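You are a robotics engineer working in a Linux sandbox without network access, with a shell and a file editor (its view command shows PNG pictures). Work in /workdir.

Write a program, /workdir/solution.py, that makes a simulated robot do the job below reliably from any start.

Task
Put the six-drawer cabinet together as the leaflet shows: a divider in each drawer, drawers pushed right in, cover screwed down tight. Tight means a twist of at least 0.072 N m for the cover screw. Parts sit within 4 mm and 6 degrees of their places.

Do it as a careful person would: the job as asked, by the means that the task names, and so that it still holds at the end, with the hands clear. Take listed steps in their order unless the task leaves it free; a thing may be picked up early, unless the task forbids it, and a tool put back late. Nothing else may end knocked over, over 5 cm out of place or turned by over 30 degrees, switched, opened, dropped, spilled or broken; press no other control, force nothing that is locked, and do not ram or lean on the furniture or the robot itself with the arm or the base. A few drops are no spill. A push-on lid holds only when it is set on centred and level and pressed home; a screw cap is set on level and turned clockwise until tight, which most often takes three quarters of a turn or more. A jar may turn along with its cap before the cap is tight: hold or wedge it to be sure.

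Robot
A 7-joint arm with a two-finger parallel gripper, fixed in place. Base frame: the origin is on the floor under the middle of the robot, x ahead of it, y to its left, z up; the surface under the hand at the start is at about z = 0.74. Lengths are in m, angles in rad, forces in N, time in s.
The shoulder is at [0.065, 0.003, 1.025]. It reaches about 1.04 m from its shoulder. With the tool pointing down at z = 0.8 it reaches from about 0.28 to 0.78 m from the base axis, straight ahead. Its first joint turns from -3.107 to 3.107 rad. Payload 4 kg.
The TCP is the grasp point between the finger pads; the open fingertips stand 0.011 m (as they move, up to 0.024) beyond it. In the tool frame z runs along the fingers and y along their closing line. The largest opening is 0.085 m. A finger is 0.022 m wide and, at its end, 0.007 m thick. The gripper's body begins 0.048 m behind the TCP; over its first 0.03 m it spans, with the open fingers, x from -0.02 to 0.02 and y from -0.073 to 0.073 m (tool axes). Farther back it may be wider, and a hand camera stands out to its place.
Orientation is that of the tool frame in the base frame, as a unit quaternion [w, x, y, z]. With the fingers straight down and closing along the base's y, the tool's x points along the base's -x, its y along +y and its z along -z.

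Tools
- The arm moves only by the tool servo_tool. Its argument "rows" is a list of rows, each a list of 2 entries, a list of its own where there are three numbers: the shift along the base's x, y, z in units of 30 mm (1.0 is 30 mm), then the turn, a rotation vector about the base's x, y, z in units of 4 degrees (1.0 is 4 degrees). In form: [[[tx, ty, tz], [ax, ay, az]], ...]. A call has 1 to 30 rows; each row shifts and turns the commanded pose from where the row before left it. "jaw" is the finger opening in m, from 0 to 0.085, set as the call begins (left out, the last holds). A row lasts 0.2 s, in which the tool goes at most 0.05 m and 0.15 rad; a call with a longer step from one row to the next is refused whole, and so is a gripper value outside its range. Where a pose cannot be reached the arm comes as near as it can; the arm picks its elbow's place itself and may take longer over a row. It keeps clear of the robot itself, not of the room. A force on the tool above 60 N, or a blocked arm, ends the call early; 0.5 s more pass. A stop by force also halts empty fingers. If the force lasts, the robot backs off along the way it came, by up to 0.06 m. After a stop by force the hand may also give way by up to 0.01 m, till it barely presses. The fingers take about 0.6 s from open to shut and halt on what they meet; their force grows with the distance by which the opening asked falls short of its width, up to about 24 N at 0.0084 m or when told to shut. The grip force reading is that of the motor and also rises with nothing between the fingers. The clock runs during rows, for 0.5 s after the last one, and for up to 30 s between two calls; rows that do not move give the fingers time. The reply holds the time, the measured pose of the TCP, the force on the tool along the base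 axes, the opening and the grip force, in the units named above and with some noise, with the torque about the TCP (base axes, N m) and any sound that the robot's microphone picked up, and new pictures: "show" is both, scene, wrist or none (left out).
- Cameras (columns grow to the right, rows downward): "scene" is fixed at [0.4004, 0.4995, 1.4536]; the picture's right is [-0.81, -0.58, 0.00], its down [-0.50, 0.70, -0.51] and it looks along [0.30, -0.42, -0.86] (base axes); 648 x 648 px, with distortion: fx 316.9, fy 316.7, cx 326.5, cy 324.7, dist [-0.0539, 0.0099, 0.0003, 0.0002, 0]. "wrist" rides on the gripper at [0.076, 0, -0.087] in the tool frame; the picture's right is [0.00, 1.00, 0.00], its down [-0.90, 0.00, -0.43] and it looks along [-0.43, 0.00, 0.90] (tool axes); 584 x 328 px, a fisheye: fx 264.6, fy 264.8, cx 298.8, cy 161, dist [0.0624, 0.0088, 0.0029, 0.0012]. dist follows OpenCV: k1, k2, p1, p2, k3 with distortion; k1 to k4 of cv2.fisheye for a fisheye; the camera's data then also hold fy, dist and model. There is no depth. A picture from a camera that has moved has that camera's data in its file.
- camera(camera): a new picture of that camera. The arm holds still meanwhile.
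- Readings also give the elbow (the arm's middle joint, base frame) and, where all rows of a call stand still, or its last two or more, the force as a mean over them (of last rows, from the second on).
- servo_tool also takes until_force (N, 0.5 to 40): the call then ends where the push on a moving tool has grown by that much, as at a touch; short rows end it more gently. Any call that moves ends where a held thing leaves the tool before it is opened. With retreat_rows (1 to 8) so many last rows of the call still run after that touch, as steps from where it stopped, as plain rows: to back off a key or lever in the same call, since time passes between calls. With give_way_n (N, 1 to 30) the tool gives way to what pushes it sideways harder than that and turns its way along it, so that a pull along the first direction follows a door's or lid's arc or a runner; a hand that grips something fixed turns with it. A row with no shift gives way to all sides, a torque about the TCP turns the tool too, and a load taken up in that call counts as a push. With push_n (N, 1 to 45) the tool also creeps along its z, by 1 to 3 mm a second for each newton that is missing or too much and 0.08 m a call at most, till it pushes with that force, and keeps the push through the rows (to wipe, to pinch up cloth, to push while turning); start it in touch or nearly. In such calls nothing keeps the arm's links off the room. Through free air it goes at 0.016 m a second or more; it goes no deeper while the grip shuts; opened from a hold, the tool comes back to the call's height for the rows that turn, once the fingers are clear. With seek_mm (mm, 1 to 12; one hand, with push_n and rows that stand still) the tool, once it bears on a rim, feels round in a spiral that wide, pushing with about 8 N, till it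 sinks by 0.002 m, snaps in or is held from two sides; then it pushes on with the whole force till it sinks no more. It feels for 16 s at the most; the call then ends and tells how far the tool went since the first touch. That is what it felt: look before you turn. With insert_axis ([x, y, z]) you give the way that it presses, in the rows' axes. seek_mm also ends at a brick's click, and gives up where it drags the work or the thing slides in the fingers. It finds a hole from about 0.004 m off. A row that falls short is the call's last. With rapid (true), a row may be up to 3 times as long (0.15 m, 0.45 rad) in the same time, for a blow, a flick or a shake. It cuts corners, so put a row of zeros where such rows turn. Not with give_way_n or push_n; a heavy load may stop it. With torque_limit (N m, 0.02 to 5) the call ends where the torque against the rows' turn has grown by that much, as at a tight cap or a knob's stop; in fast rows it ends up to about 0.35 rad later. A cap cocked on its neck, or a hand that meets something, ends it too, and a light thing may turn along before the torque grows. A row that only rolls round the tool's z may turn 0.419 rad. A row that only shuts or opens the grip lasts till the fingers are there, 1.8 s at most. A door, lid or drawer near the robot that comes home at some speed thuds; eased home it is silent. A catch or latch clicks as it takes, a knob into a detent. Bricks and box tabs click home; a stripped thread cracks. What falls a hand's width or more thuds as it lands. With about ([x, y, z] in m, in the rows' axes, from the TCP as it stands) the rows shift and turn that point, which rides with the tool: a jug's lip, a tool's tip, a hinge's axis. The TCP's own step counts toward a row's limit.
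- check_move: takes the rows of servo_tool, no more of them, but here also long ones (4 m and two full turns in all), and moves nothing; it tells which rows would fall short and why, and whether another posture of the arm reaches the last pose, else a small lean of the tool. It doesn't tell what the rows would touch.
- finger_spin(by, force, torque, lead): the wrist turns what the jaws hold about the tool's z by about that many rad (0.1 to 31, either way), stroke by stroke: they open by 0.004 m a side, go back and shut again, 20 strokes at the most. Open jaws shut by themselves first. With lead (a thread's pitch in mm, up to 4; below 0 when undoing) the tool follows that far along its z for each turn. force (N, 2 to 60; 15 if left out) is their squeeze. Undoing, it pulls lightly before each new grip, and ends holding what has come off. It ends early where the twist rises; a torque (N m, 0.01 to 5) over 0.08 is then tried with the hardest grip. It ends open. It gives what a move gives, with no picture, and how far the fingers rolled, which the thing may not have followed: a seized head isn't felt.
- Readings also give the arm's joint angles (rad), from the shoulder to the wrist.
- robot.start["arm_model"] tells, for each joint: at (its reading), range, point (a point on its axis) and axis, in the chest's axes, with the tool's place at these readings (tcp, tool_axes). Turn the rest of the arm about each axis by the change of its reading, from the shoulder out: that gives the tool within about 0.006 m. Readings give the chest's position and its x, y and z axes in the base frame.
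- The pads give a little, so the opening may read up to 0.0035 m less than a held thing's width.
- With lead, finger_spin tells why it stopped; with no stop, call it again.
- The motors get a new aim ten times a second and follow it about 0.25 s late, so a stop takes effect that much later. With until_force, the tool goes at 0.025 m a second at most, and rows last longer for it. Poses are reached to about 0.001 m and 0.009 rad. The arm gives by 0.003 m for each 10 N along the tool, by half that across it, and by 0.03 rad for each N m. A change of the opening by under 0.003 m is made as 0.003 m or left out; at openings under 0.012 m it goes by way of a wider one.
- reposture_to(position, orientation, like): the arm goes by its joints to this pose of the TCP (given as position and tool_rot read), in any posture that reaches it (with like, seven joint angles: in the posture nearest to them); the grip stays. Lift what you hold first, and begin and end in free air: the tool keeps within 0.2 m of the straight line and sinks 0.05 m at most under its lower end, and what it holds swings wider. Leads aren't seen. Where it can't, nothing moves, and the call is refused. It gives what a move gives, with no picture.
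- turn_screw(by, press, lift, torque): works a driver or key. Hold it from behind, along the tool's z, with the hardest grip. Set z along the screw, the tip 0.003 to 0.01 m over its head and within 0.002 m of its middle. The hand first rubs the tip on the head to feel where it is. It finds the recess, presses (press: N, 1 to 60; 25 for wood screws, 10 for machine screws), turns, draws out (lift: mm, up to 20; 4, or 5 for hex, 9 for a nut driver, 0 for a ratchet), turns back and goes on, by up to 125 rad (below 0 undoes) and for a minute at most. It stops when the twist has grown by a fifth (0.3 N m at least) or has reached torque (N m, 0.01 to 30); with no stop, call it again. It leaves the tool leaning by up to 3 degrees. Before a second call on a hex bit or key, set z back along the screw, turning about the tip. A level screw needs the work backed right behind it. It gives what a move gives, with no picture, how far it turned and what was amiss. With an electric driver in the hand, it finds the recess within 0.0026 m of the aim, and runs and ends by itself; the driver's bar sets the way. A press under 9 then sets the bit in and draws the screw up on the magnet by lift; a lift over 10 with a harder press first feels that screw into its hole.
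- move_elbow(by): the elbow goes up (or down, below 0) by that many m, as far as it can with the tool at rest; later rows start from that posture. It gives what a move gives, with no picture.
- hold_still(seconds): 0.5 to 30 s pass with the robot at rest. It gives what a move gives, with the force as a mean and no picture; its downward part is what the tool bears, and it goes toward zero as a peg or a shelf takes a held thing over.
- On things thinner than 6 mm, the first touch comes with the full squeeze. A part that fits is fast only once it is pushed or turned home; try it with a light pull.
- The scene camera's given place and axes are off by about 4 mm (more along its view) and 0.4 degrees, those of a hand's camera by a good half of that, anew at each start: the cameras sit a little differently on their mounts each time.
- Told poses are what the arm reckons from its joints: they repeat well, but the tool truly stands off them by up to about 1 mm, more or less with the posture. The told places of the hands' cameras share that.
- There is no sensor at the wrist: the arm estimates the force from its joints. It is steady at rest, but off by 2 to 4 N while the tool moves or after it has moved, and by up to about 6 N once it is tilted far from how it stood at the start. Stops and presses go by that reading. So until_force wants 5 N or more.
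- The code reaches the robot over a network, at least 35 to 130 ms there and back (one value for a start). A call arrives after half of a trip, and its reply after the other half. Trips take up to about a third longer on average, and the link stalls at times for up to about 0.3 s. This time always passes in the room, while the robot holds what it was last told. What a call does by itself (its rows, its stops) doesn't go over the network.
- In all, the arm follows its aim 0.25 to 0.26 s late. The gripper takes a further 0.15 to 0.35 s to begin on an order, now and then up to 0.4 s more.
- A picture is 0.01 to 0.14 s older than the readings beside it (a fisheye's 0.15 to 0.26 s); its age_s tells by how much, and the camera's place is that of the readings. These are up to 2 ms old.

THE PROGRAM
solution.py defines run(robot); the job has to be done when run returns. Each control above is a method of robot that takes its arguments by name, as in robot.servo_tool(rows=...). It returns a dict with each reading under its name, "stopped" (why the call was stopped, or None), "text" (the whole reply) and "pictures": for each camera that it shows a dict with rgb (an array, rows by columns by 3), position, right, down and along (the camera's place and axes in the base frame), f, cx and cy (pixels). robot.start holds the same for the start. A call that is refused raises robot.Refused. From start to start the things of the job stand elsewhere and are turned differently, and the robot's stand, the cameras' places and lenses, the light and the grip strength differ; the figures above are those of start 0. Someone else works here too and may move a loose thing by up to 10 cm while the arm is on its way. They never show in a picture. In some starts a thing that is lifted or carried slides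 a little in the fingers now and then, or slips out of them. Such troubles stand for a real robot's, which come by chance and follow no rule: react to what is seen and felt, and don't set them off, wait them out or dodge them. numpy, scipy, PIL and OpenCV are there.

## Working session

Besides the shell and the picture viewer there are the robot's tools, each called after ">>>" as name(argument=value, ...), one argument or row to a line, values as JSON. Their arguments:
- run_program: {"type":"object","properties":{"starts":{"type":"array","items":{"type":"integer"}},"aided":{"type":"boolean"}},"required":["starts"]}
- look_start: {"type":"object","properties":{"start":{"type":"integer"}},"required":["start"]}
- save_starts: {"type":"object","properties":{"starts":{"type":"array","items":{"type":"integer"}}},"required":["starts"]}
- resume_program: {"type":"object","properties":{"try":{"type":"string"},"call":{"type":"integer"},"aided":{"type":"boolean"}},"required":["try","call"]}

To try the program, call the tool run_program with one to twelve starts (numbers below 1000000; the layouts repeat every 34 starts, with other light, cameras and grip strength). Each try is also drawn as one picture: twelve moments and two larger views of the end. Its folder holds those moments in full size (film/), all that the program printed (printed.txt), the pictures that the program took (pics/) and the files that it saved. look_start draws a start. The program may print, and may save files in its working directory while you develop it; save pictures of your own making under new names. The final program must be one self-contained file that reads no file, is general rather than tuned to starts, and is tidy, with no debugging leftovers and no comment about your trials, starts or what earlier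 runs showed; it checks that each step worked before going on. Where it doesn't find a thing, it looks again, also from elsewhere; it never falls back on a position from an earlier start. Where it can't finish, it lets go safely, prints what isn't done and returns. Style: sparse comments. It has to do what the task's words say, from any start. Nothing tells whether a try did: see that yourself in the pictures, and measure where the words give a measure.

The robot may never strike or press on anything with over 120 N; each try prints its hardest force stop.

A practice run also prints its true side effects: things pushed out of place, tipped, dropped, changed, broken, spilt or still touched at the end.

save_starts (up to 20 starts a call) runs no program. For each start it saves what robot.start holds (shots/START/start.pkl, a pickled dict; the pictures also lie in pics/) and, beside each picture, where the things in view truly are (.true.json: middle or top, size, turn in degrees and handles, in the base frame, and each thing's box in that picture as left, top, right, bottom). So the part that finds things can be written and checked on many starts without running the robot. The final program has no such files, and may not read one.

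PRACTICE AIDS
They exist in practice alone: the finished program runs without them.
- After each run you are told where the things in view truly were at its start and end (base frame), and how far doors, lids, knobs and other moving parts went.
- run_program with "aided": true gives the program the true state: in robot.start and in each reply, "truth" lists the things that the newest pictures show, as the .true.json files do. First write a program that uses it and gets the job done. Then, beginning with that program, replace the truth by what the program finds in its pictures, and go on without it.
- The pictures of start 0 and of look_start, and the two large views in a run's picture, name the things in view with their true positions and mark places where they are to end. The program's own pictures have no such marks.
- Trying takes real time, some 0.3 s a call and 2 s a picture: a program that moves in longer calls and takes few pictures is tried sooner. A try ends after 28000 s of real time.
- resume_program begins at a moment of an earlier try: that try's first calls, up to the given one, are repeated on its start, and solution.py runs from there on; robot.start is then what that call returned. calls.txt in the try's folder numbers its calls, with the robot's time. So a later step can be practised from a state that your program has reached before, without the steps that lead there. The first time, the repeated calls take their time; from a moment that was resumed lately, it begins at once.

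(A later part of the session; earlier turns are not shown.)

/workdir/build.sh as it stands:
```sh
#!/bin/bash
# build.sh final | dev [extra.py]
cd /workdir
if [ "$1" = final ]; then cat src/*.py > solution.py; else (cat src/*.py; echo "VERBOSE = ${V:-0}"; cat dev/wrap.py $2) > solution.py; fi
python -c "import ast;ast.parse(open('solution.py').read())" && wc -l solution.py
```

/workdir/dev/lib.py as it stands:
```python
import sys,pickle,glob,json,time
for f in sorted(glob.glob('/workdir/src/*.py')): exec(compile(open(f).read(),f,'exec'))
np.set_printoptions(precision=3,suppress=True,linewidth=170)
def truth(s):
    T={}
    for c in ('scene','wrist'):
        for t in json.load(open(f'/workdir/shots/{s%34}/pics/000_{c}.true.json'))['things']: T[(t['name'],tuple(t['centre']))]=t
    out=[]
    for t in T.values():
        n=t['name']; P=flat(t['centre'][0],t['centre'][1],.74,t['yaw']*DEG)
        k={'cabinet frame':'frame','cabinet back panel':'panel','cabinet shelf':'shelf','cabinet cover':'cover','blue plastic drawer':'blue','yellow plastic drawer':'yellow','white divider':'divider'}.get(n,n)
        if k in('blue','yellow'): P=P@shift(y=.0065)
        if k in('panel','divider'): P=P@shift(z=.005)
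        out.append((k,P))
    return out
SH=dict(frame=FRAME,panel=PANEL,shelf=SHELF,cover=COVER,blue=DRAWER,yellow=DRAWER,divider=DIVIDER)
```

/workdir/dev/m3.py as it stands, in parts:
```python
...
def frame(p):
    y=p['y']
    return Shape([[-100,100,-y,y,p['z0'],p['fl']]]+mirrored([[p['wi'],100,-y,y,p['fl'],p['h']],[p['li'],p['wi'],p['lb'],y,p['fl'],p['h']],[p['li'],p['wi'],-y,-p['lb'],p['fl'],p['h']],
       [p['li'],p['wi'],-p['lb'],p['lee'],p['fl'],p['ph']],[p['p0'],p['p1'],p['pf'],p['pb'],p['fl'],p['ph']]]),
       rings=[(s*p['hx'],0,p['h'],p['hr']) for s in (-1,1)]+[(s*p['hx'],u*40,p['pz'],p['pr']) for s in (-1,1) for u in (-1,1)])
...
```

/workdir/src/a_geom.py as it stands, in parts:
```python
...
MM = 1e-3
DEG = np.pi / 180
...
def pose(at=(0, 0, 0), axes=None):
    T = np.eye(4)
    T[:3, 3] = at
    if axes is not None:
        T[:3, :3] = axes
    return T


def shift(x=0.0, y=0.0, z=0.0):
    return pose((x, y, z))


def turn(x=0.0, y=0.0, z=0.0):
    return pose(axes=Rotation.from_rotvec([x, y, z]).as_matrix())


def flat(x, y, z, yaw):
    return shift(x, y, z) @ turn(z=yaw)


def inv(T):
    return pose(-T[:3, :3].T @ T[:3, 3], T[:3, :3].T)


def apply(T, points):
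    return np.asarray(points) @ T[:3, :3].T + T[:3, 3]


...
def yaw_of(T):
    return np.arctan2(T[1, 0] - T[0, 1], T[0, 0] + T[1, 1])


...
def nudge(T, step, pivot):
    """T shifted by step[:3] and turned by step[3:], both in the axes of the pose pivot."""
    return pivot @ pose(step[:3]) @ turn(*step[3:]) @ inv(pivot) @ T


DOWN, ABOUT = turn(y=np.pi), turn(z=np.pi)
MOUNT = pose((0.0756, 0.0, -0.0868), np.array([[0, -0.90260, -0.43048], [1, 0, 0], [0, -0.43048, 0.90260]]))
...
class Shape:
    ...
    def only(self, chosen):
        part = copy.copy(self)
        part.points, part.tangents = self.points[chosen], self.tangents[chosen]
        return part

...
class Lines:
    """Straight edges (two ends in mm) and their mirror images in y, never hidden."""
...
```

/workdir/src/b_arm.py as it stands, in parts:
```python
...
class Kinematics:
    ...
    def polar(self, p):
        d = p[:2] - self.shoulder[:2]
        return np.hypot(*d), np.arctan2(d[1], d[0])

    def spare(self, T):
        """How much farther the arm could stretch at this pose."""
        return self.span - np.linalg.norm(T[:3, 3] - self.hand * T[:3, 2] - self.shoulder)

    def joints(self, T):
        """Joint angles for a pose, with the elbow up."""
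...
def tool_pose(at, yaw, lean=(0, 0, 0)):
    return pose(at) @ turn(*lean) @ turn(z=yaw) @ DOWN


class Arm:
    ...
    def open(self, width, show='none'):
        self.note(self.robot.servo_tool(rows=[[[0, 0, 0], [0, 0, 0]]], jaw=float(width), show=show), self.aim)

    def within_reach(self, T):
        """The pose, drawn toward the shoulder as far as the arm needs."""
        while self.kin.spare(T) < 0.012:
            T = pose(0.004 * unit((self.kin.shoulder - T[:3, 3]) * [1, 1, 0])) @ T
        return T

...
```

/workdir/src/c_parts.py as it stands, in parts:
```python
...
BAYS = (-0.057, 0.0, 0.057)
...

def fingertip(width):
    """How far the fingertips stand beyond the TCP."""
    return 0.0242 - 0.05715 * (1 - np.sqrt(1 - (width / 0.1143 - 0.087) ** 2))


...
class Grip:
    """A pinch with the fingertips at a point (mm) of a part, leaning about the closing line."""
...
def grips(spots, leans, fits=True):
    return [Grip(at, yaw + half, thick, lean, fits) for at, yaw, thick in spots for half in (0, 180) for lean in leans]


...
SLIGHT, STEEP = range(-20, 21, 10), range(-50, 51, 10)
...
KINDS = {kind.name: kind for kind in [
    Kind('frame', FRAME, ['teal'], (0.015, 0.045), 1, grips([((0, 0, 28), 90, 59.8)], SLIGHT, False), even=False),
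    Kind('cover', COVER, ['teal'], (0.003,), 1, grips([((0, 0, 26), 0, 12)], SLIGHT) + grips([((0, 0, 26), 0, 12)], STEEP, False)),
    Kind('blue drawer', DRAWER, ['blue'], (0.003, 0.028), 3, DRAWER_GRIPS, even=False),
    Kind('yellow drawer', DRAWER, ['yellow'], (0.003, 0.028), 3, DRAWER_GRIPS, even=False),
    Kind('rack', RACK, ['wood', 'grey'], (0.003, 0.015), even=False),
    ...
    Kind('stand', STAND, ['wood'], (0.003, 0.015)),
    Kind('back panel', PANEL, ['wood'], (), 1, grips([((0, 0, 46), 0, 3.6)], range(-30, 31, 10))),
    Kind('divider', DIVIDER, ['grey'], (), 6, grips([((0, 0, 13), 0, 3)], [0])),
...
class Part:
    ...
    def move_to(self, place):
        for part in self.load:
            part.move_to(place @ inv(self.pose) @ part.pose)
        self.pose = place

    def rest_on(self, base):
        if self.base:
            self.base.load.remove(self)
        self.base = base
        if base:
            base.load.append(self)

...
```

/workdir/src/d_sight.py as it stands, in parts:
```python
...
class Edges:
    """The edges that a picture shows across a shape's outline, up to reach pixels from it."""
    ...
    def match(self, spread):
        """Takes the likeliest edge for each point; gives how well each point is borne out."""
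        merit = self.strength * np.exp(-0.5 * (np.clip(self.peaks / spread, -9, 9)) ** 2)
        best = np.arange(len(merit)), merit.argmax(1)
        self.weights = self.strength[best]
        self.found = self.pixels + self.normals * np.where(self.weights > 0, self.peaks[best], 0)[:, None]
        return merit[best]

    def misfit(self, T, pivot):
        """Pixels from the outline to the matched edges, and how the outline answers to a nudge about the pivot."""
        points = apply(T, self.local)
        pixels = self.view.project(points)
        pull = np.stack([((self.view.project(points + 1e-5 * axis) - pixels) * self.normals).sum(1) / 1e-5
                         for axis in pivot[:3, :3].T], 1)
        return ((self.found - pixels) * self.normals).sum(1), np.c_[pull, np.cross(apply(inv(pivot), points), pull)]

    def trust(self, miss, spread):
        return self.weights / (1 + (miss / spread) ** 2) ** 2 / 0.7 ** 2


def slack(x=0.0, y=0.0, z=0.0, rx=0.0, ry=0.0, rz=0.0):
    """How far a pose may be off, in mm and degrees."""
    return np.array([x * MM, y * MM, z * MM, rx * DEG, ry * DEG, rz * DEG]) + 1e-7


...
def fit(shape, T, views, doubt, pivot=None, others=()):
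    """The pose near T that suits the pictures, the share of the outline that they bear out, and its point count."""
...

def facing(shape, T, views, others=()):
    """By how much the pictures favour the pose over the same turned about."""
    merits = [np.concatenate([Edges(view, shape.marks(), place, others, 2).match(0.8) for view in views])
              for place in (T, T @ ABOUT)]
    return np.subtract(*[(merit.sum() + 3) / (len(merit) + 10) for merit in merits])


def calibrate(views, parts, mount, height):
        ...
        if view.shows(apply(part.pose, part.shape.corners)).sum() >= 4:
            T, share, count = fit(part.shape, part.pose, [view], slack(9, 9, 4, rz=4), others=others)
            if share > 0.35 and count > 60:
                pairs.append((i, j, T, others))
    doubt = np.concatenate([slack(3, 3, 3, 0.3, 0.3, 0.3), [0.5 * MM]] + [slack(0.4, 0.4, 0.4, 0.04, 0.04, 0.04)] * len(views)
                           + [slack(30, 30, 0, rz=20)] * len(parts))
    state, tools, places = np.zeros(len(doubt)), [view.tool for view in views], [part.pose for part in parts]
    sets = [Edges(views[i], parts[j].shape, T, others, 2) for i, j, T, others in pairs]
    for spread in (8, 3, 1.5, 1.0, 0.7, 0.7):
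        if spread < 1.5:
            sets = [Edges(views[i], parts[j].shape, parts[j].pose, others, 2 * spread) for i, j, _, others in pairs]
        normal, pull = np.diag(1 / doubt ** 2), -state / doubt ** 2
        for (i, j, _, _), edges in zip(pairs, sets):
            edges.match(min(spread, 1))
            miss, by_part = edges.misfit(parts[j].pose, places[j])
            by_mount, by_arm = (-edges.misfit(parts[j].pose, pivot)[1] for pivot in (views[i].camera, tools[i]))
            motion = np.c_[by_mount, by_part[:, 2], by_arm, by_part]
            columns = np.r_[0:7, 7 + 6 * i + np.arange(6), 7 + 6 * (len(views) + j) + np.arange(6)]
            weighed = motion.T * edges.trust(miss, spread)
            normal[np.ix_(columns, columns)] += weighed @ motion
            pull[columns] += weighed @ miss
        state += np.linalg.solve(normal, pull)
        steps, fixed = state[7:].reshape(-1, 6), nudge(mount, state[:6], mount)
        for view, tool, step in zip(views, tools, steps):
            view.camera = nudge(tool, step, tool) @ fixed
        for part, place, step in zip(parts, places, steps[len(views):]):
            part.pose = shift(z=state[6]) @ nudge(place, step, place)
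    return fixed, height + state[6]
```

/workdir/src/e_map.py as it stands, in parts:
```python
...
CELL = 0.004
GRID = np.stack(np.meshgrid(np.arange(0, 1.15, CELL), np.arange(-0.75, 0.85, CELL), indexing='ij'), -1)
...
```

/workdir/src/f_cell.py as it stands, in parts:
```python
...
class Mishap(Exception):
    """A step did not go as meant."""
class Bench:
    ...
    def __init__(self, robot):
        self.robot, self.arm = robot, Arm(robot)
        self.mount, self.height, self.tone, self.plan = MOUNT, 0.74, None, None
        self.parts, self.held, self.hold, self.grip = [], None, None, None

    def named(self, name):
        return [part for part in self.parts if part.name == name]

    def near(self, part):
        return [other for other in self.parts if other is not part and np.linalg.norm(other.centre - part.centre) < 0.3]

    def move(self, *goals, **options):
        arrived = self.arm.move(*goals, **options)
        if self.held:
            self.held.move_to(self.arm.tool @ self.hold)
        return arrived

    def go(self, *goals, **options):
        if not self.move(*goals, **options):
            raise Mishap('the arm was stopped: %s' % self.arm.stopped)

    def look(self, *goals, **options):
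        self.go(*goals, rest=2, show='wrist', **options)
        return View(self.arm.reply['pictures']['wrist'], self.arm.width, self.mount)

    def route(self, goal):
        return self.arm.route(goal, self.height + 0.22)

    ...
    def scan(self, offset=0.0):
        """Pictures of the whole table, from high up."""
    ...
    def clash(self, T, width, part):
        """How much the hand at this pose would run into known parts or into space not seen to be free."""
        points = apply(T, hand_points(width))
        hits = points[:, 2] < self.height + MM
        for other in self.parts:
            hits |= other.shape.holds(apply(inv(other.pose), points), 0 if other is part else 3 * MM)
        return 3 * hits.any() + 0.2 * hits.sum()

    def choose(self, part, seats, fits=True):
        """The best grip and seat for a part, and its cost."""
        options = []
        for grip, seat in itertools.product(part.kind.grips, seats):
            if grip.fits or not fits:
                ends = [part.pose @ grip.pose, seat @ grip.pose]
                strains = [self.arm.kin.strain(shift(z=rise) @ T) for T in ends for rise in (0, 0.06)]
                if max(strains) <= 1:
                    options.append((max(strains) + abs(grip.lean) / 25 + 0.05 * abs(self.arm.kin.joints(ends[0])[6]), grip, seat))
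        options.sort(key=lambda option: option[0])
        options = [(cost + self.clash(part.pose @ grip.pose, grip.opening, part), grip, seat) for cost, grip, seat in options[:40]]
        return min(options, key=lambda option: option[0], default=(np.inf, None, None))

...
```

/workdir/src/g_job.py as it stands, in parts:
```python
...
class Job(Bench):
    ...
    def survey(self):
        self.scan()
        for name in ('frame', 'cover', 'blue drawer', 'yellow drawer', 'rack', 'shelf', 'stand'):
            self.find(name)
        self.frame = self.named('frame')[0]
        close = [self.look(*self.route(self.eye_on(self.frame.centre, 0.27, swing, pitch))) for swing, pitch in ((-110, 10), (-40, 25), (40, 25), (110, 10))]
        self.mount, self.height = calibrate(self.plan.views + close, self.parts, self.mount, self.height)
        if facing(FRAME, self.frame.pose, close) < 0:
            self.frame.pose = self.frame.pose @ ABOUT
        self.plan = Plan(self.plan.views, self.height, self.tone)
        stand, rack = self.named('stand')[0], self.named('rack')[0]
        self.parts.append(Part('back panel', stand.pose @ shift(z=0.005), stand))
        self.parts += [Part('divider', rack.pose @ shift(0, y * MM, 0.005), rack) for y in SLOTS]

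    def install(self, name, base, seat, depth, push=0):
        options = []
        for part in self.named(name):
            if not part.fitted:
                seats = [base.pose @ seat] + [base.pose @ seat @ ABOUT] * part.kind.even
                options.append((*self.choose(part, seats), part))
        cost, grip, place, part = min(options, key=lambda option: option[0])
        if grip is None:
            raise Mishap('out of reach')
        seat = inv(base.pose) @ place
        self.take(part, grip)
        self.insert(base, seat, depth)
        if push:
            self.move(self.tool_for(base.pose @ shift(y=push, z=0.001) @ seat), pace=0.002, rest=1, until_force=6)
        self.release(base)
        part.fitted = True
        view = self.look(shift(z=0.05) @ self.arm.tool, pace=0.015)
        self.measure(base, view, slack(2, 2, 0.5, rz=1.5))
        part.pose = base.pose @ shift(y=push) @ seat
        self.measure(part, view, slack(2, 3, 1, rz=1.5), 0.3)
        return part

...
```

```bash
cd /workdir && python - <<'E'
s=open('src/c_parts.py').read()
s=s.replace('''

def fingertip(''','''PADS = Lines([[(-10.9, 42.6, -22), (-10.9, 42.6, 5)], [(-6, 42.6, 11), (6, 42.6, 11)], [(11, 45.5, 7.3), (11, 48, 7.3)],
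              [(11, 44.1, -22), (11, 44.1, 5)], [(11, 49.2, -22), (11, 49.2, 5)], [(11, 45.5, -26.4), (11, 48, -26.4)]])


def fingertip(''')
s=s.replace("grips([((0, 0, 46), 0, 3.6)], range(-30, 31, 10))","[Grip((x, 0, 48), yaw, 3.6, lean) for x, yaw in ((-22, 0), (22, 180)) for lean in SLIGHT]")
open('src/c_parts.py','w').write(s)
s=open('src/d_sight.py').read()
s=s.replace('''    for spread in (8, 3, 1.5, 1.0, 0.7, 0.7):
''','''    pads = [Edges(view, PADS, fit(PADS, view.tool, [view], slack(5, 5, 8))[0], (), 2) for view in views[::2]]
    for spread in (8, 3, 1.5, 1.0, 0.7, 0.7):
''').replace('''        state += np.linalg.solve(normal, pull)
''','''        for edges, step in zip(pads, state[7:].reshape(-1, 6)[::2]):
            edges.match(1)
            miss, motion = edges.misfit(nudge(edges.view.tool, step, edges.view.tool), edges.view.camera)
            normal[:6, :6] += motion.T * edges.trust(miss, spread) @ motion
            pull[:6] -= motion.T * edges.trust(miss, spread) @ miss
        state += np.linalg.solve(normal, pull)
''').replace('''            view.camera = nudge(tool, step, tool) @ fixed
''','''            view.camera = nudge(tool, step, tool) @ fixed
''')
open('src/d_sight.py','w').write(s)
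s=open('src/f_cell.py').read()
a=s.index("    def choose(")
s=s[:a]+'''    def strain(self, *tools):
        return max(self.arm.kin.strain(shift(z=rise) @ T) for T in tools for rise in (0, 0.06))

    def choose(self, part, seats=()):
        """The cost, grip and seat that suit best for taking a part to one of the seats, or just for taking it."""
        options = []
        for grip, seat in itertools.product(part.kind.grips, seats or [part.pose]):
            if grip.fits or not seats:
                start, end = part.pose @ grip.pose, seat @ grip.pose
                strain = self.strain(start, end)
                if strain <= 1:
                    # From over a side wall the camera would not see into the cabinet.
                    blind = bool(seats) and abs(apply(inv(self.frame.pose) @ end, MOUNT[:3, 3])[0]) > 0.1
                    options.append((strain + abs(grip.lean) / 25 + 0.5 * blind + 0.05 * abs(self.arm.kin.joints(start)[6]), grip, seat))
        options.sort(key=lambda option: option[0])
        options = [(cost + self.clash(part.pose @ grip.pose, grip.opening, part), grip, seat) for cost, grip, seat in options[:40]]
        return min(options, key=lambda option: option[0], default=(np.inf, None, None))

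    def measure(self, part, view, doubt, least=0.45):
        """Fits a standing part to a picture and moves it, with what it bears, to where it is seen."""
        T, share, count = fit_part(part.shape, part.pose, view, doubt, part.pose, self.near(part))
        if share < least or count < 12:
            raise Mishap('the %s is not where it was' % part.name)
        part.move_to(T)

    def measure_held(self, view):
        part, pivot = self.held, view.tool @ shift(z=fingertip(self.grip.width) - 0.008)
        T, share, _ = max((fit_part(part.shape, view.tool @ self.hold, view, doubt, pivot, self.near(part), bias)
                           for doubt, bias in ((slack(1.5, 1, 1, 1, 1.5, 1), 0), (slack(6, 1, 8, 1, 8, 1), 0.12))), key=lambda r: r[1])
        if share < 0.35:
            raise Mishap('the %s is not in the hand' % part.name)
        self.hold = inv(view.tool) @ T
        part.move_to(T)

    def take(self, part, grip):
        hover = self.arm.within_reach(shift(z=0.055) @ part.pose @ grip.pose)
        view = self.look(*self.route(hover), jaw=grip.opening)
        if part.base:
            self.measure(part.base, view, slack(5, 5, 0.5, rz=3))
            self.measure(part, view, slack(4, 1.2, 0.2, rz=1.5))
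        else:
            self.measure(part, view, slack(5, 5, 0.5, rz=3))
        goal = part.pose @ grip.pose
        self.go(shift(z=0.03) @ goal)
        self.go(goal, pace=0.005, rest=1, until_force=8)
        self.arm.open(0)
        self.held, self.hold, self.grip = part, inv(self.arm.tool) @ part.pose, grip
        self.hold[1, 3] = inv(grip.pose)[1, 3]
        part.rest_on(None)
        self.measure_held(self.look(shift(z=0.035) @ self.arm.aim, pace=0.008))

    def release(self, base):
        self.arm.open(self.grip.opening - 0.003)
        self.held.rest_on(base)
        self.held = None

    def tool_for(self, place):
        return place @ inv(self.hold)

    def height_over(self, place):
        """How high the held part's highest lower corner stands over a place."""
        return apply(inv(place) @ self.held.pose, self.held.shape.corners[::2])[:, 2].max()

    def insert(self, base, seat, depth):
        """Lowers the held part to a seat (a pose on the base) that it enters from so high up."""
        def over(rise, x=0.0, y=0.0):
            return self.tool_for(base.pose @ shift(x, y, rise) @ seat)

        clear = max(depth + 0.012, self.height + 0.104 - (base.pose @ seat)[2, 3])
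        view = self.look(*self.route(over(clear)))
        self.measure_held(view)
        self.measure(base, view, slack(5, 5, 0.5, rz=3))
        for x, y in np.array([(0, 0), (0, 0), (1, 0), (-1, 0), (0, 1), (0, -1), (2, 0), (-2, 0)]) * MM:
            view = self.look(over(depth + 0.005), pace=0.005, until_force=8)
            self.measure_held(view)
            self.measure(base, view, slack(2, 2, 0.5, rz=1.5))
            self.go(over(depth + 0.002, x, y))
            self.move(over(max(depth - 0.005, 0), x, y), pace=0.002, until_force=6)
            self.measure_held(self.look())
            if self.height_over(base.pose @ seat) < depth - 0.0025:
                self.move(over(0.0005), pace=0.004, until_force=7)
                self.measure_held(self.look())
                if self.height_over(base.pose @ seat) < 0.003:
                    return
            self.go(shift(z=max(0, over(depth + 0.005)[2, 3] - self.arm.aim[2, 3])) @ self.arm.aim, pace=0.008)
        raise Mishap('the %s does not go in' % self.held.name)

    def free_places(self, part):
        """Poses where the part could stand on bare table, the nearest first."""
        free = (self.plan.share(['table'], [0.003]) > 0.6) & self.worked
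        cells = np.c_[GRID.reshape(-1, 2), np.zeros(free.size)]
        for other in self.parts:
            local = apply(inv(other.pose), cells)[:, :2]
            margin = 0.012 if other is part else 0.004
            under = ((local > other.shape.low[:2] - margin) & (local < other.shape.high[:2] + margin)).all(1).reshape(free.shape)
            free = free | under & self.worked if other is part else free & ~under
        xy = np.stack(np.meshgrid(*[np.arange(-36, 37) * CELL] * 2, indexing='ij'), -1)
        places = []
        for swing in np.arange(-6, 7) * 15 * DEG:
            yaw = yaw_of(part.pose) + swing
            local = xy @ turn(z=yaw)[:2, :2]
            foot = ((local > part.shape.low[:2] - 0.012) & (local < part.shape.high[:2] + 0.012)).all(2)
            fits = cv2.filter2D(np.float32(~free), -1, np.float32(foot)) < 0.5
            places += [(np.linalg.norm(at - part.pose[:2, 3]) + 0.05 * abs(swing), at, yaw) for at in GRID[::2, ::2][fits[::2, ::2]]]
        return (flat(*at, self.height, yaw) for _, at, yaw in sorted(places, key=lambda place: place[0]))

    def set_down(self, place):
        self.measure_held(self.look(*self.route(self.tool_for(shift(z=0.05) @ place))))
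        self.go(self.tool_for(shift(z=0.01) @ place), pace=0.005, until_force=8)
        self.move(self.tool_for(shift(z=-0.0005) @ place), pace=0.002, until_force=6)
        part = self.held
        self.release(None)
        part.move_to(place)
        self.measure(part, self.look(self.arm.within_reach(shift(z=0.055) @ self.arm.aim), pace=0.015), slack(4, 4, 0.5, rz=3))

    def fetch(self, part, suits):
        """Moves a part to a free place that suits."""
        self.scan()
        _, grip, _ = self.choose(part)
        if grip is None:
            raise Mishap('the %s is out of reach' % part.name)
        for place in self.free_places(part):
            if self.strain(place @ grip.pose) < 0.7 and suits(place) and not self.clash(place @ grip.pose, grip.opening, part):
                self.take(part, grip)
                return self.set_down(place)
        raise Mishap('there is no room for the %s' % part.name)
'''
s=s.replace("self.parts, self.held, self.hold, self.grip = [], None, None, None","self.parts, self.frame, self.worked = [], None, None\n        self.held, self.hold, self.grip = None, None, None")
open('src/f_cell.py','w').write(s)
s=open('src/d_sight.py').read()
s=s.replace('''def facing(''','''def fit_part(shape, T, view, doubt, pivot, others, bias=0.0):
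    """As fit; a plate seen edge-on is placed across by its long edges and within its plane by its corners alone."""
    edge_on = len(shape.boxes) == 1 and abs(apply(inv(T), view.camera[:3, 3])[1]) < 0.015
    if not edge_on:
        T, share, count = fit(shape, T, [view], doubt, pivot, others)
        return T, share - bias, count
    across = np.array([0, 1, 0, 1, 0, 1])
    T, share, count = fit(shape, T, [view], doubt * across + 1e-7, pivot, others)
    T, corners, _ = fit(shape.only(shape.tangents[:, 1] != 0), T, [view], doubt * (1 - across) + 1e-7, pivot, others)
    return T, min(share, (share + corners) / 2) - bias, count


def facing(''')
open('src/d_sight.py','w').write(s)
s=open('src/g_job.py').read()
a=s.index("    def install(")
s=s[:a].replace("        stand, rack =","""        corners = np.concatenate([apply(part.pose, part.shape.corners)[:, :2] for part in self.parts])
        hull = cv2.convexHull(np.int32((corners - GRID[0, 0]) / CELL)[:, ::-1])
        self.worked = ndimage.binary_dilation(cv2.fillConvexPoly(np.zeros(GRID.shape[:2], np.uint8), hull, 1), iterations=6)
        stand, rack =""")+'''    def roomy(self, place, spare):
        """Whether the arm reaches all over the frame at this place."""
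        points = apply(place, np.array([(-94, 0, 160), (94, 0, 160), (-57, -54, 145), (57, -54, 145), (-22, 52, 175), (22, 52, 175)]) * MM)
        return all(self.arm.kin.spare(tool_pose(p, 0)) > spare and self.arm.kin.polar(p)[0] > 0.24 + spare for p in points)

    def install(self, name, base, seat, depth, push=0):
        def seats():
            return [base.pose @ seat] + [base.pose @ seat @ ABOUT] * KINDS[name].even

        loose = [part for part in self.named(name) if not part.fitted]
        cost, grip, place, part = min(((*self.choose(part, seats()), part) for part in loose),
                                      key=lambda option: (option[0], self.arm.kin.polar(option[3].centre)[0]))
        if cost > 3:
            self.fetch(part, lambda place: min(self.strain(place @ grip.pose) for grip in part.kind.grips if grip.fits and not grip.lean) < 0.1)
            cost, grip, place = self.choose(part, seats())
        seat = inv(base.pose) @ place
        self.take(part, grip)
        self.insert(base, seat, depth)
        if push:
            self.move(self.tool_for(base.pose @ shift(y=push, z=0.0005) @ seat), pace=0.002, rest=1, until_force=6)
        self.release(base)
        part.fitted = True
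        view = self.look(shift(z=0.05) @ self.arm.aim, pace=0.015)
        self.measure(base, view, slack(2, 2, 0.5, rz=1.5))
        part.pose = base.pose @ shift(y=push) @ seat
        self.measure(part, view, slack(2, 3, 1, rz=1.5), 0.3)
        return part

    def row(self, name, floor):
        drawers = [self.install(name, self.frame, shift(x, -0.0045, floor), 0.034, 0.0042) for x in BAYS]
        for drawer in drawers:
            self.install('divider', drawer, shift(z=0.0033), 0.0287)

    def assemble(self):
        self.survey()
        if not self.roomy(self.frame.pose, 0.012):
            self.fetch(self.frame, lambda place: self.roomy(place, 0.025))
        self.install('back panel', self.frame, shift(0, 0.0515, 0.0156), 0.0724)
        self.row('blue drawer', 0.0156)
        self.install('shelf', self.frame, shift(0, -0.0025, 0.0498), 0.0382)
        self.row('yellow drawer', 0.0533)
        self.install('cover', self.frame, shift(z=0.088), 0.004)


def run(robot):
    Job(robot).assemble()
'''
open('src/g_job.py','w').write(s)
E
V=1 ./build.sh dev; python -c "import solution"; python dev/c5.py | head -14
```

```text
1040 solution.py
0 0.7404449974007584 [-0.142  2.37   0.711] 0.0851
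1 0.7399961369110992 [ 2.499 -0.784 -6.219] 0.0851
2 0.7396817762385329 [-0.867 -0.541  1.007] 0.0852
3 0.739630328277906 [ 1.686  1.961 -4.78 ] 0.0853
4 0.7387202349340648 [-1.035 -0.521  2.927] 0.0853
5 0.7391879915412892 [-1.607 -1.583  4.19 ] 0.0853
[ 42.6   -10.839  10.987   7.349  44.09   49.199 -26.409]
[[-0.026  0.004  0.01 ]
 [-0.065  0.002  0.032]
 [-0.044  0.002 -0.002]
 [-0.024  0.007  0.021]
 [-0.03   0.004 -0.029]
 [-0.028  0.    -0.031]]
[[-0.052  0.014  0.173 -0.002  0.     0.004 -0.088 -0.008  0.375  0.105 -0.032 -0.046]
```

>>> run_program(
  starts=[2],
  aided=true,
)

```text
start 2: the program ran to its end; ended at 117 s after 54 calls; force stops 0; side effects: six back is still touched; picture: runs/008_start2/film.png
truly, at the start (base frame, m): cabinet frame middle [0.597, 0.009, 0.786], turned -152.0 degrees; cabinet back panel middle [0.536, -0.246, 0.78], turned -91.0 degrees; cabinet shelf middle [0.646, -0.247, 0.758], turned -85.0 degrees; blue plastic drawer middle [0.438, 0.269, 0.756], turned 105.0 degrees; white divider middle [0.425, 0.173, 0.758], turned -88.0 degrees; blue plastic drawer middle [0.441, 0.497, 0.756], turned 170.0 degrees; white divider middle [0.459, 0.175, 0.758], turned -88.0 degrees; blue plastic drawer middle [0.704, 0.366, 0.756], turned -91.0 degrees; white divider middle [0.493, 0.176, 0.758], turned -88.0 degrees; yellow plastic drawer middle [0.487, 0.358, 0.756], turned -82.0 degrees; white divider middle [0.527, 0.178, 0.758], turned -88.0 degrees; yellow plastic drawer middle [0.697, 0.28, 0.756], turned -92.0 degrees; white divider middle [0.561, 0.179, 0.758], turned -88.0 degrees; yellow plastic drawer middle [0.617, 0.483, 0.756], turned -70.0 degrees; white divider middle [0.595,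 0.18, 0.758], turned -88.0 degrees; cabinet cover middle [0.432, -0.259, 0.762], turned -86.0 degrees
truly, at the end (base frame, m): cabinet frame middle [0.597, 0.009, 0.786], turned -152.0 degrees; cabinet back panel middle [0.628, -0.032, 0.827], turned 28.0 degrees; cabinet shelf middle [0.646, -0.247, 0.758], turned -85.0 degrees; blue plastic drawer middle [0.438, 0.269, 0.756], turned 105.0 degrees; white divider middle [0.425, 0.173, 0.758], turned -88.0 degrees; blue plastic drawer middle [0.441, 0.497, 0.756], turned 170.0 degrees; white divider middle [0.459, 0.175, 0.758], turned -88.0 degrees; blue plastic drawer middle [0.704, 0.366, 0.756], turned -91.0 degrees; white divider middle [0.493, 0.176, 0.758], turned -88.0 degrees; yellow plastic drawer middle [0.487, 0.358, 0.756], turned -82.0 degrees; white divider middle [0.527, 0.178, 0.758], turned -88.0 degrees; yellow plastic drawer middle [0.697, 0.28, 0.756], turned -92.0 degrees; white divider middle [0.561, 0.179, 0.758], turned -88.0 degrees; yellow plastic drawer middle [0.617, 0.483, 0.756], turned -70.0 degrees; white divider middle [0.595, 0.18, 0.758], turned -88.0 degrees; cabinet cover middle [0.432, -0.259, 0.762], turned -86.0 degrees
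ok())
    ~~~~~~~~~~~~~~~~~^^^^^^^^^^^^^
  File "solution.py", line 793, in measure_held
    raise Mishap('the %s is not in the hand' % part.name)
<run_path>.Mishap: the back panel is not in the hand
```

```bash
cd /workdir && sed -i 's/|"".join//' dev/wrap.py; cut -c1-120 runs/008_start2/log.txt | sed -n '/calibrate/,$p' | head -75
```

```text
  16    54 calibrate (-0.6 0.5 1.3 | -0.1 -0.1 0.3) 0.7395
  16    54    facing FRAME 0.46
  16    54 install back panel frame  
  16    54 take back panel lean0 w4
  18    68    mv err (-0.3 -0.0 -0.5 | 0.1 -0.1 0.0) z131.1 F [0.6, 1.2, -1.6] w18.8 q0.2 -1.0
  18    68    fit 51 STAND held (-0.4 0.8 0.0 | 0.0 0.0 0.5) 0.57/215
  18    68    fit 52 PANEL held (-0.0 -0.3 -0.0 | 0.0 -0.0 -0.4) 0.77/145
  18    68    fit 53 None held (-0.5 0.0 0.0 | -0.0 -0.0 -0.0) 0.99/9
  19    69    mv err (0.4 0.1 0.3 | 0.1 -0.1 -0.1) z107.0 F [-0.1, 1.9, -1.1] w18.8 q0.1 -1.0
  20    71    mv err (0.3 0.2 -0.8 | 0.1 -0.1 -0.1) z75.9 F [1.3, 0.4, -3.0] w18.8 q0.1 -1.0
  22    75    mv err (0.6 0.2 0.0 | 0.1 -0.1 -0.1) z111.5 F [0.0, 0.0, -1.9] w4.0 q0.1 -1.0
  22    75    fit 63 PANEL held (-0.0 0.2 0.0 | 0.1 -0.0 0.4) 0.64/50
  22    75    fit 64 None held (-0.6 -0.0 -0.0 | 0.0 -0.1 -0.0) 0.73/6
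  22    75    fit 65 PANEL held (-0.0 0.2 0.0 | 0.1 -0.0 0.4) 0.64/50
  22    75    fit 66 None held (-0.7 -0.0 -0.1 | 0.0 -0.2 -0.0) 0.73/6
  22    75 insert frame  
  23    81    mv err (-0.0 0.2 -0.1 | -0.0 0.0 0.1) z175.1 F [-0.8, -0.9, -3.2] w4.0 q-0.3 0.4
  23    81    fit 70 PANEL held (-0.0 -0.2 0.0 | -0.1 -0.0 -0.5) 0.75/59
  23    81    fit 71 None held (0.0 0.0 0.0 | 0.0 -0.0 0.0) 0.01/6
  23    81    fit 72 PANEL held (-0.0 -0.2 0.0 | -0.1 -0.0 -0.5) 0.75/59
  23    81    fit 73 None held (-0.4 0.0 -0.0 | 0.0 -1.3 0.0) 0.02/6
  23    81    fit 74 FRAME held (1.0 0.0 0.5 | -0.0 -0.0 0.6) 0.77/570
  24    83    mv err (0.3 -0.0 -0.2 | 0.0 0.1 -0.0) z164.5 F [0.0, -0.6, -1.2] w4.0 q-0.3 0.4
  24    83    fit 78 PANEL held (-0.0 0.0 0.0 | 0.0 -0.0 -0.0) 0.71/48
  24    83    fit 79 None held (0.0 0.0 0.0 | 0.0 0.0 0.0) 0.01/6
  24    83    fit 80 PANEL held (-0.0 0.0 0.0 | 0.0 -0.0 -0.0) 0.71/48
  24    83    fit 81 None held (-0.3 0.0 -0.0 | 0.0 -0.8 0.0) 0.04/6
  24    83    fit 82 FRAME held (-0.7 -0.1 -0.1 | -0.0 0.0 -0.6) 0.76/585
  25    84    mv err (-0.1 0.0 0.2 | 0.0 0.0 0.1) z161.8 F [0.1, 0.5, -1.2] w4.0 q-0.3 0.4
  26    85    mv err (0.9 -0.3 2.1 | 0.1 -0.4 0.1) z156.7 F [-2.0, -1.2, 2.5] w4.0 q-0.3 0.4
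  27    86    fit 90 PANEL held (-0.0 0.0 0.0 | 0.0 -0.0 -0.0) 0.75/45
  27    86    fit 91 None held (0.0 0.0 0.0 | 0.0 -0.0 0.0) 0.00/3
  27    86    fit 92 PANEL held (-0.0 0.0 0.0 | 0.0 -0.0 -0.0) 0.75/45
  27    86    fit 93 None held (0.4 0.0 0.1 | 0.0 -0.3 0.0) 0.01/3
  28    87    mv err (0.3 -0.2 -1.0 | -0.0 0.2 0.1) z163.6 F [0.1, 0.2, -2.4] w4.0 q-0.3 0.4
  29    88    mv err (0.6 -0.3 -1.1 | 0.0 0.0 0.1) z163.5 F [0.1, 0.1, -2.5] w4.0 q-0.3 0.4
  29    88    fit 99 PANEL held (-0.0 -0.0 0.0 | -0.0 -0.0 0.0) 0.71/48
  29    88    fit 100 None held (-0.1 0.0 -0.0 | 0.0 -0.1 0.0) 0.04/6
  29    88    fit 101 PANEL held (-0.0 -0.0 0.0 | -0.0 -0.0 0.0) 0.71/48
  29    88    fit 102 None held (-0.1 0.0 -0.0 | 0.0 -0.1 0.0) 0.04/6
  29    88    fit 103 FRAME held (0.1 0.3 -0.1 | -0.0 0.0 -0.0) 0.78/568
  30    89    mv err (0.3 0.3 -0.4 | 0.0 0.1 0.1) z161.1 F [0.3, -0.6, -2.2] w4.0 q-0.3 0.4
  31    90    mv err (-0.2 0.2 2.0 | 0.0 -0.4 -0.0) z156.5 F [-1.4, -1.1, 2.2] w4.0 q-0.3 0.4
  32    92    fit 111 PANEL held (-0.0 0.0 0.0 | 0.0 0.0 -0.0) 0.73/48
  32    92    fit 112 None held (-0.1 0.0 -0.0 | 0.0 0.4 0.0) 0.25/6
  32    92    fit 113 PANEL held (-0.0 0.0 0.0 | 0.0 0.0 -0.0) 0.73/48
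  32    92    fit 114 None held (-0.1 0.0 -0.1 | 0.0 0.7 0.0) 0.26/6
  33    93    mv err (-0.5 0.2 -1.8 | 0.0 0.2 0.1) z162.7 F [-0.4, 0.9, -2.0] w4.0 q-0.3 0.4
  34    94    mv err (-0.5 -0.1 -0.7 | -0.3 -0.0 -0.4) z163.8 F [0.5, -0.5, -1.9] w4.0 q-0.3 0.4
  34    94    fit 120 PANEL held (-0.0 0.0 0.0 | 0.0 -0.0 -0.1) 0.72/48
  34    94    fit 121 None held (0.2 0.0 0.0 | 0.0 0.3 0.0) 0.13/6
  34    94    fit 122 PANEL held (-0.0 0.0 0.0 | 0.0 -0.0 -0.1) 0.72/48
  34    94    fit 123 None held (0.2 0.0 0.0 | 0.0 0.5 0.0) 0.15/6
  34    94    fit 124 FRAME held (-0.2 -0.3 -0.2 | -0.0 0.0 0.0) 0.77/567
  35    95    mv err (-0.0 0.1 -1.1 | 0.2 0.1 -0.0) z160.2 F [-0.5, -1.3, -2.3] w4.0 q-0.3 0.4
  36    96    mv err (-0.1 -0.2 2.4 | 0.0 -0.3 0.1) z156.7 F [-2.7, -0.8, 2.0] w4.0 q-0.3 0.4
  37    97    fit 132 PANEL held (-0.0 -0.1 0.0 | -0.0 0.0 0.1) 0.78/61
  37    97    fit 133 None held (0.2 0.0 0.0 | -0.0 0.2 0.0) 0.31/6
  37    97    fit 134 PANEL held (-0.0 -0.1 0.0 | -0.0 0.0 0.1) 0.78/61
  37    97    fit 135 None held (0.2 0.0 0.0 | -0.0 0.2 0.0) 0.31/6
  38    98    mv err (-0.3 -0.1 -1.3 | -0.2 0.2 -0.0) z163.0 F [-1.2, 0.0, -1.7] w4.0 q-0.3 0.4
  39    99    mv err (-0.2 0.3 -0.8 | -0.1 -0.0 0.0) z163.5 F [-1.2, -0.1, -1.1] w4.0 q-0.3 0.4
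  39    99    fit 141 PANEL held (-0.0 0.0 0.0 | 0.0 -0.0 0.0) 0.78/60
  39    99    fit 142 None held (0.1 0.0 0.0 | 0.0 0.1 0.0) 0.04/6
  39    99    fit 143 PANEL held (-0.0 0.0 0.0 | 0.0 -0.0 0.0) 0.78/60
  39    99    fit 144 None held (-0.4 0.0 -0.2 | 0.0 1.3 -0.0) 0.13/6
  39    99    fit 145 FRAME held (0.0 0.0 -0.1 | -0.0 0.0 -0.0) 0.80/569
  40   100    mv err (0.3 -0.6 -1.4 | -0.1 -0.1 -0.1) z159.8 F [0.4, 0.6, -0.3] w4.0 q-0.3 0.4
  41   102    mv err (0.5 -0.1 2.5 | 0.1 -0.2 0.0) z156.7 F [-1.0, 0.2, 4.8] w4.0 q-0.3 0.4
  42   103    fit 153 PANEL held (-0.0 -0.0 0.0 | -0.0 -0.0 -0.0) 0.77/57
  42   103    fit 154 None held (-0.1 0.0 -0.0 | 0.0 0.0 0.0) 0.01/3
  42   103    fit 155 PANEL held (-0.0 -0.0 0.0 | -0.0 -0.0 -0.0) 0.77/57
  42   103    fit 156 None held (-0.2 0.0 -0.0 | 0.0 0.1 0.0) 0.02/3
  43   104    mv err (0.2 0.1 -1.4 | -0.1 0.4 -0.1) z162.8 F [-0.5, 0.1, -0.9] w4.0 q-0.3 0.4
  44   105    mv err (-0.1 0.4 -1.7 | -0.0 0.2 -0.1) z162.5 F [0.2, 0.5, -0.8] w4.0 q-0.3 0.4
```

```bash
cd /workdir && python dev/fv.py 008_start2 4 4 245,0,355,320 51+52 c22 c24 c27
```

```text
(no output)
```

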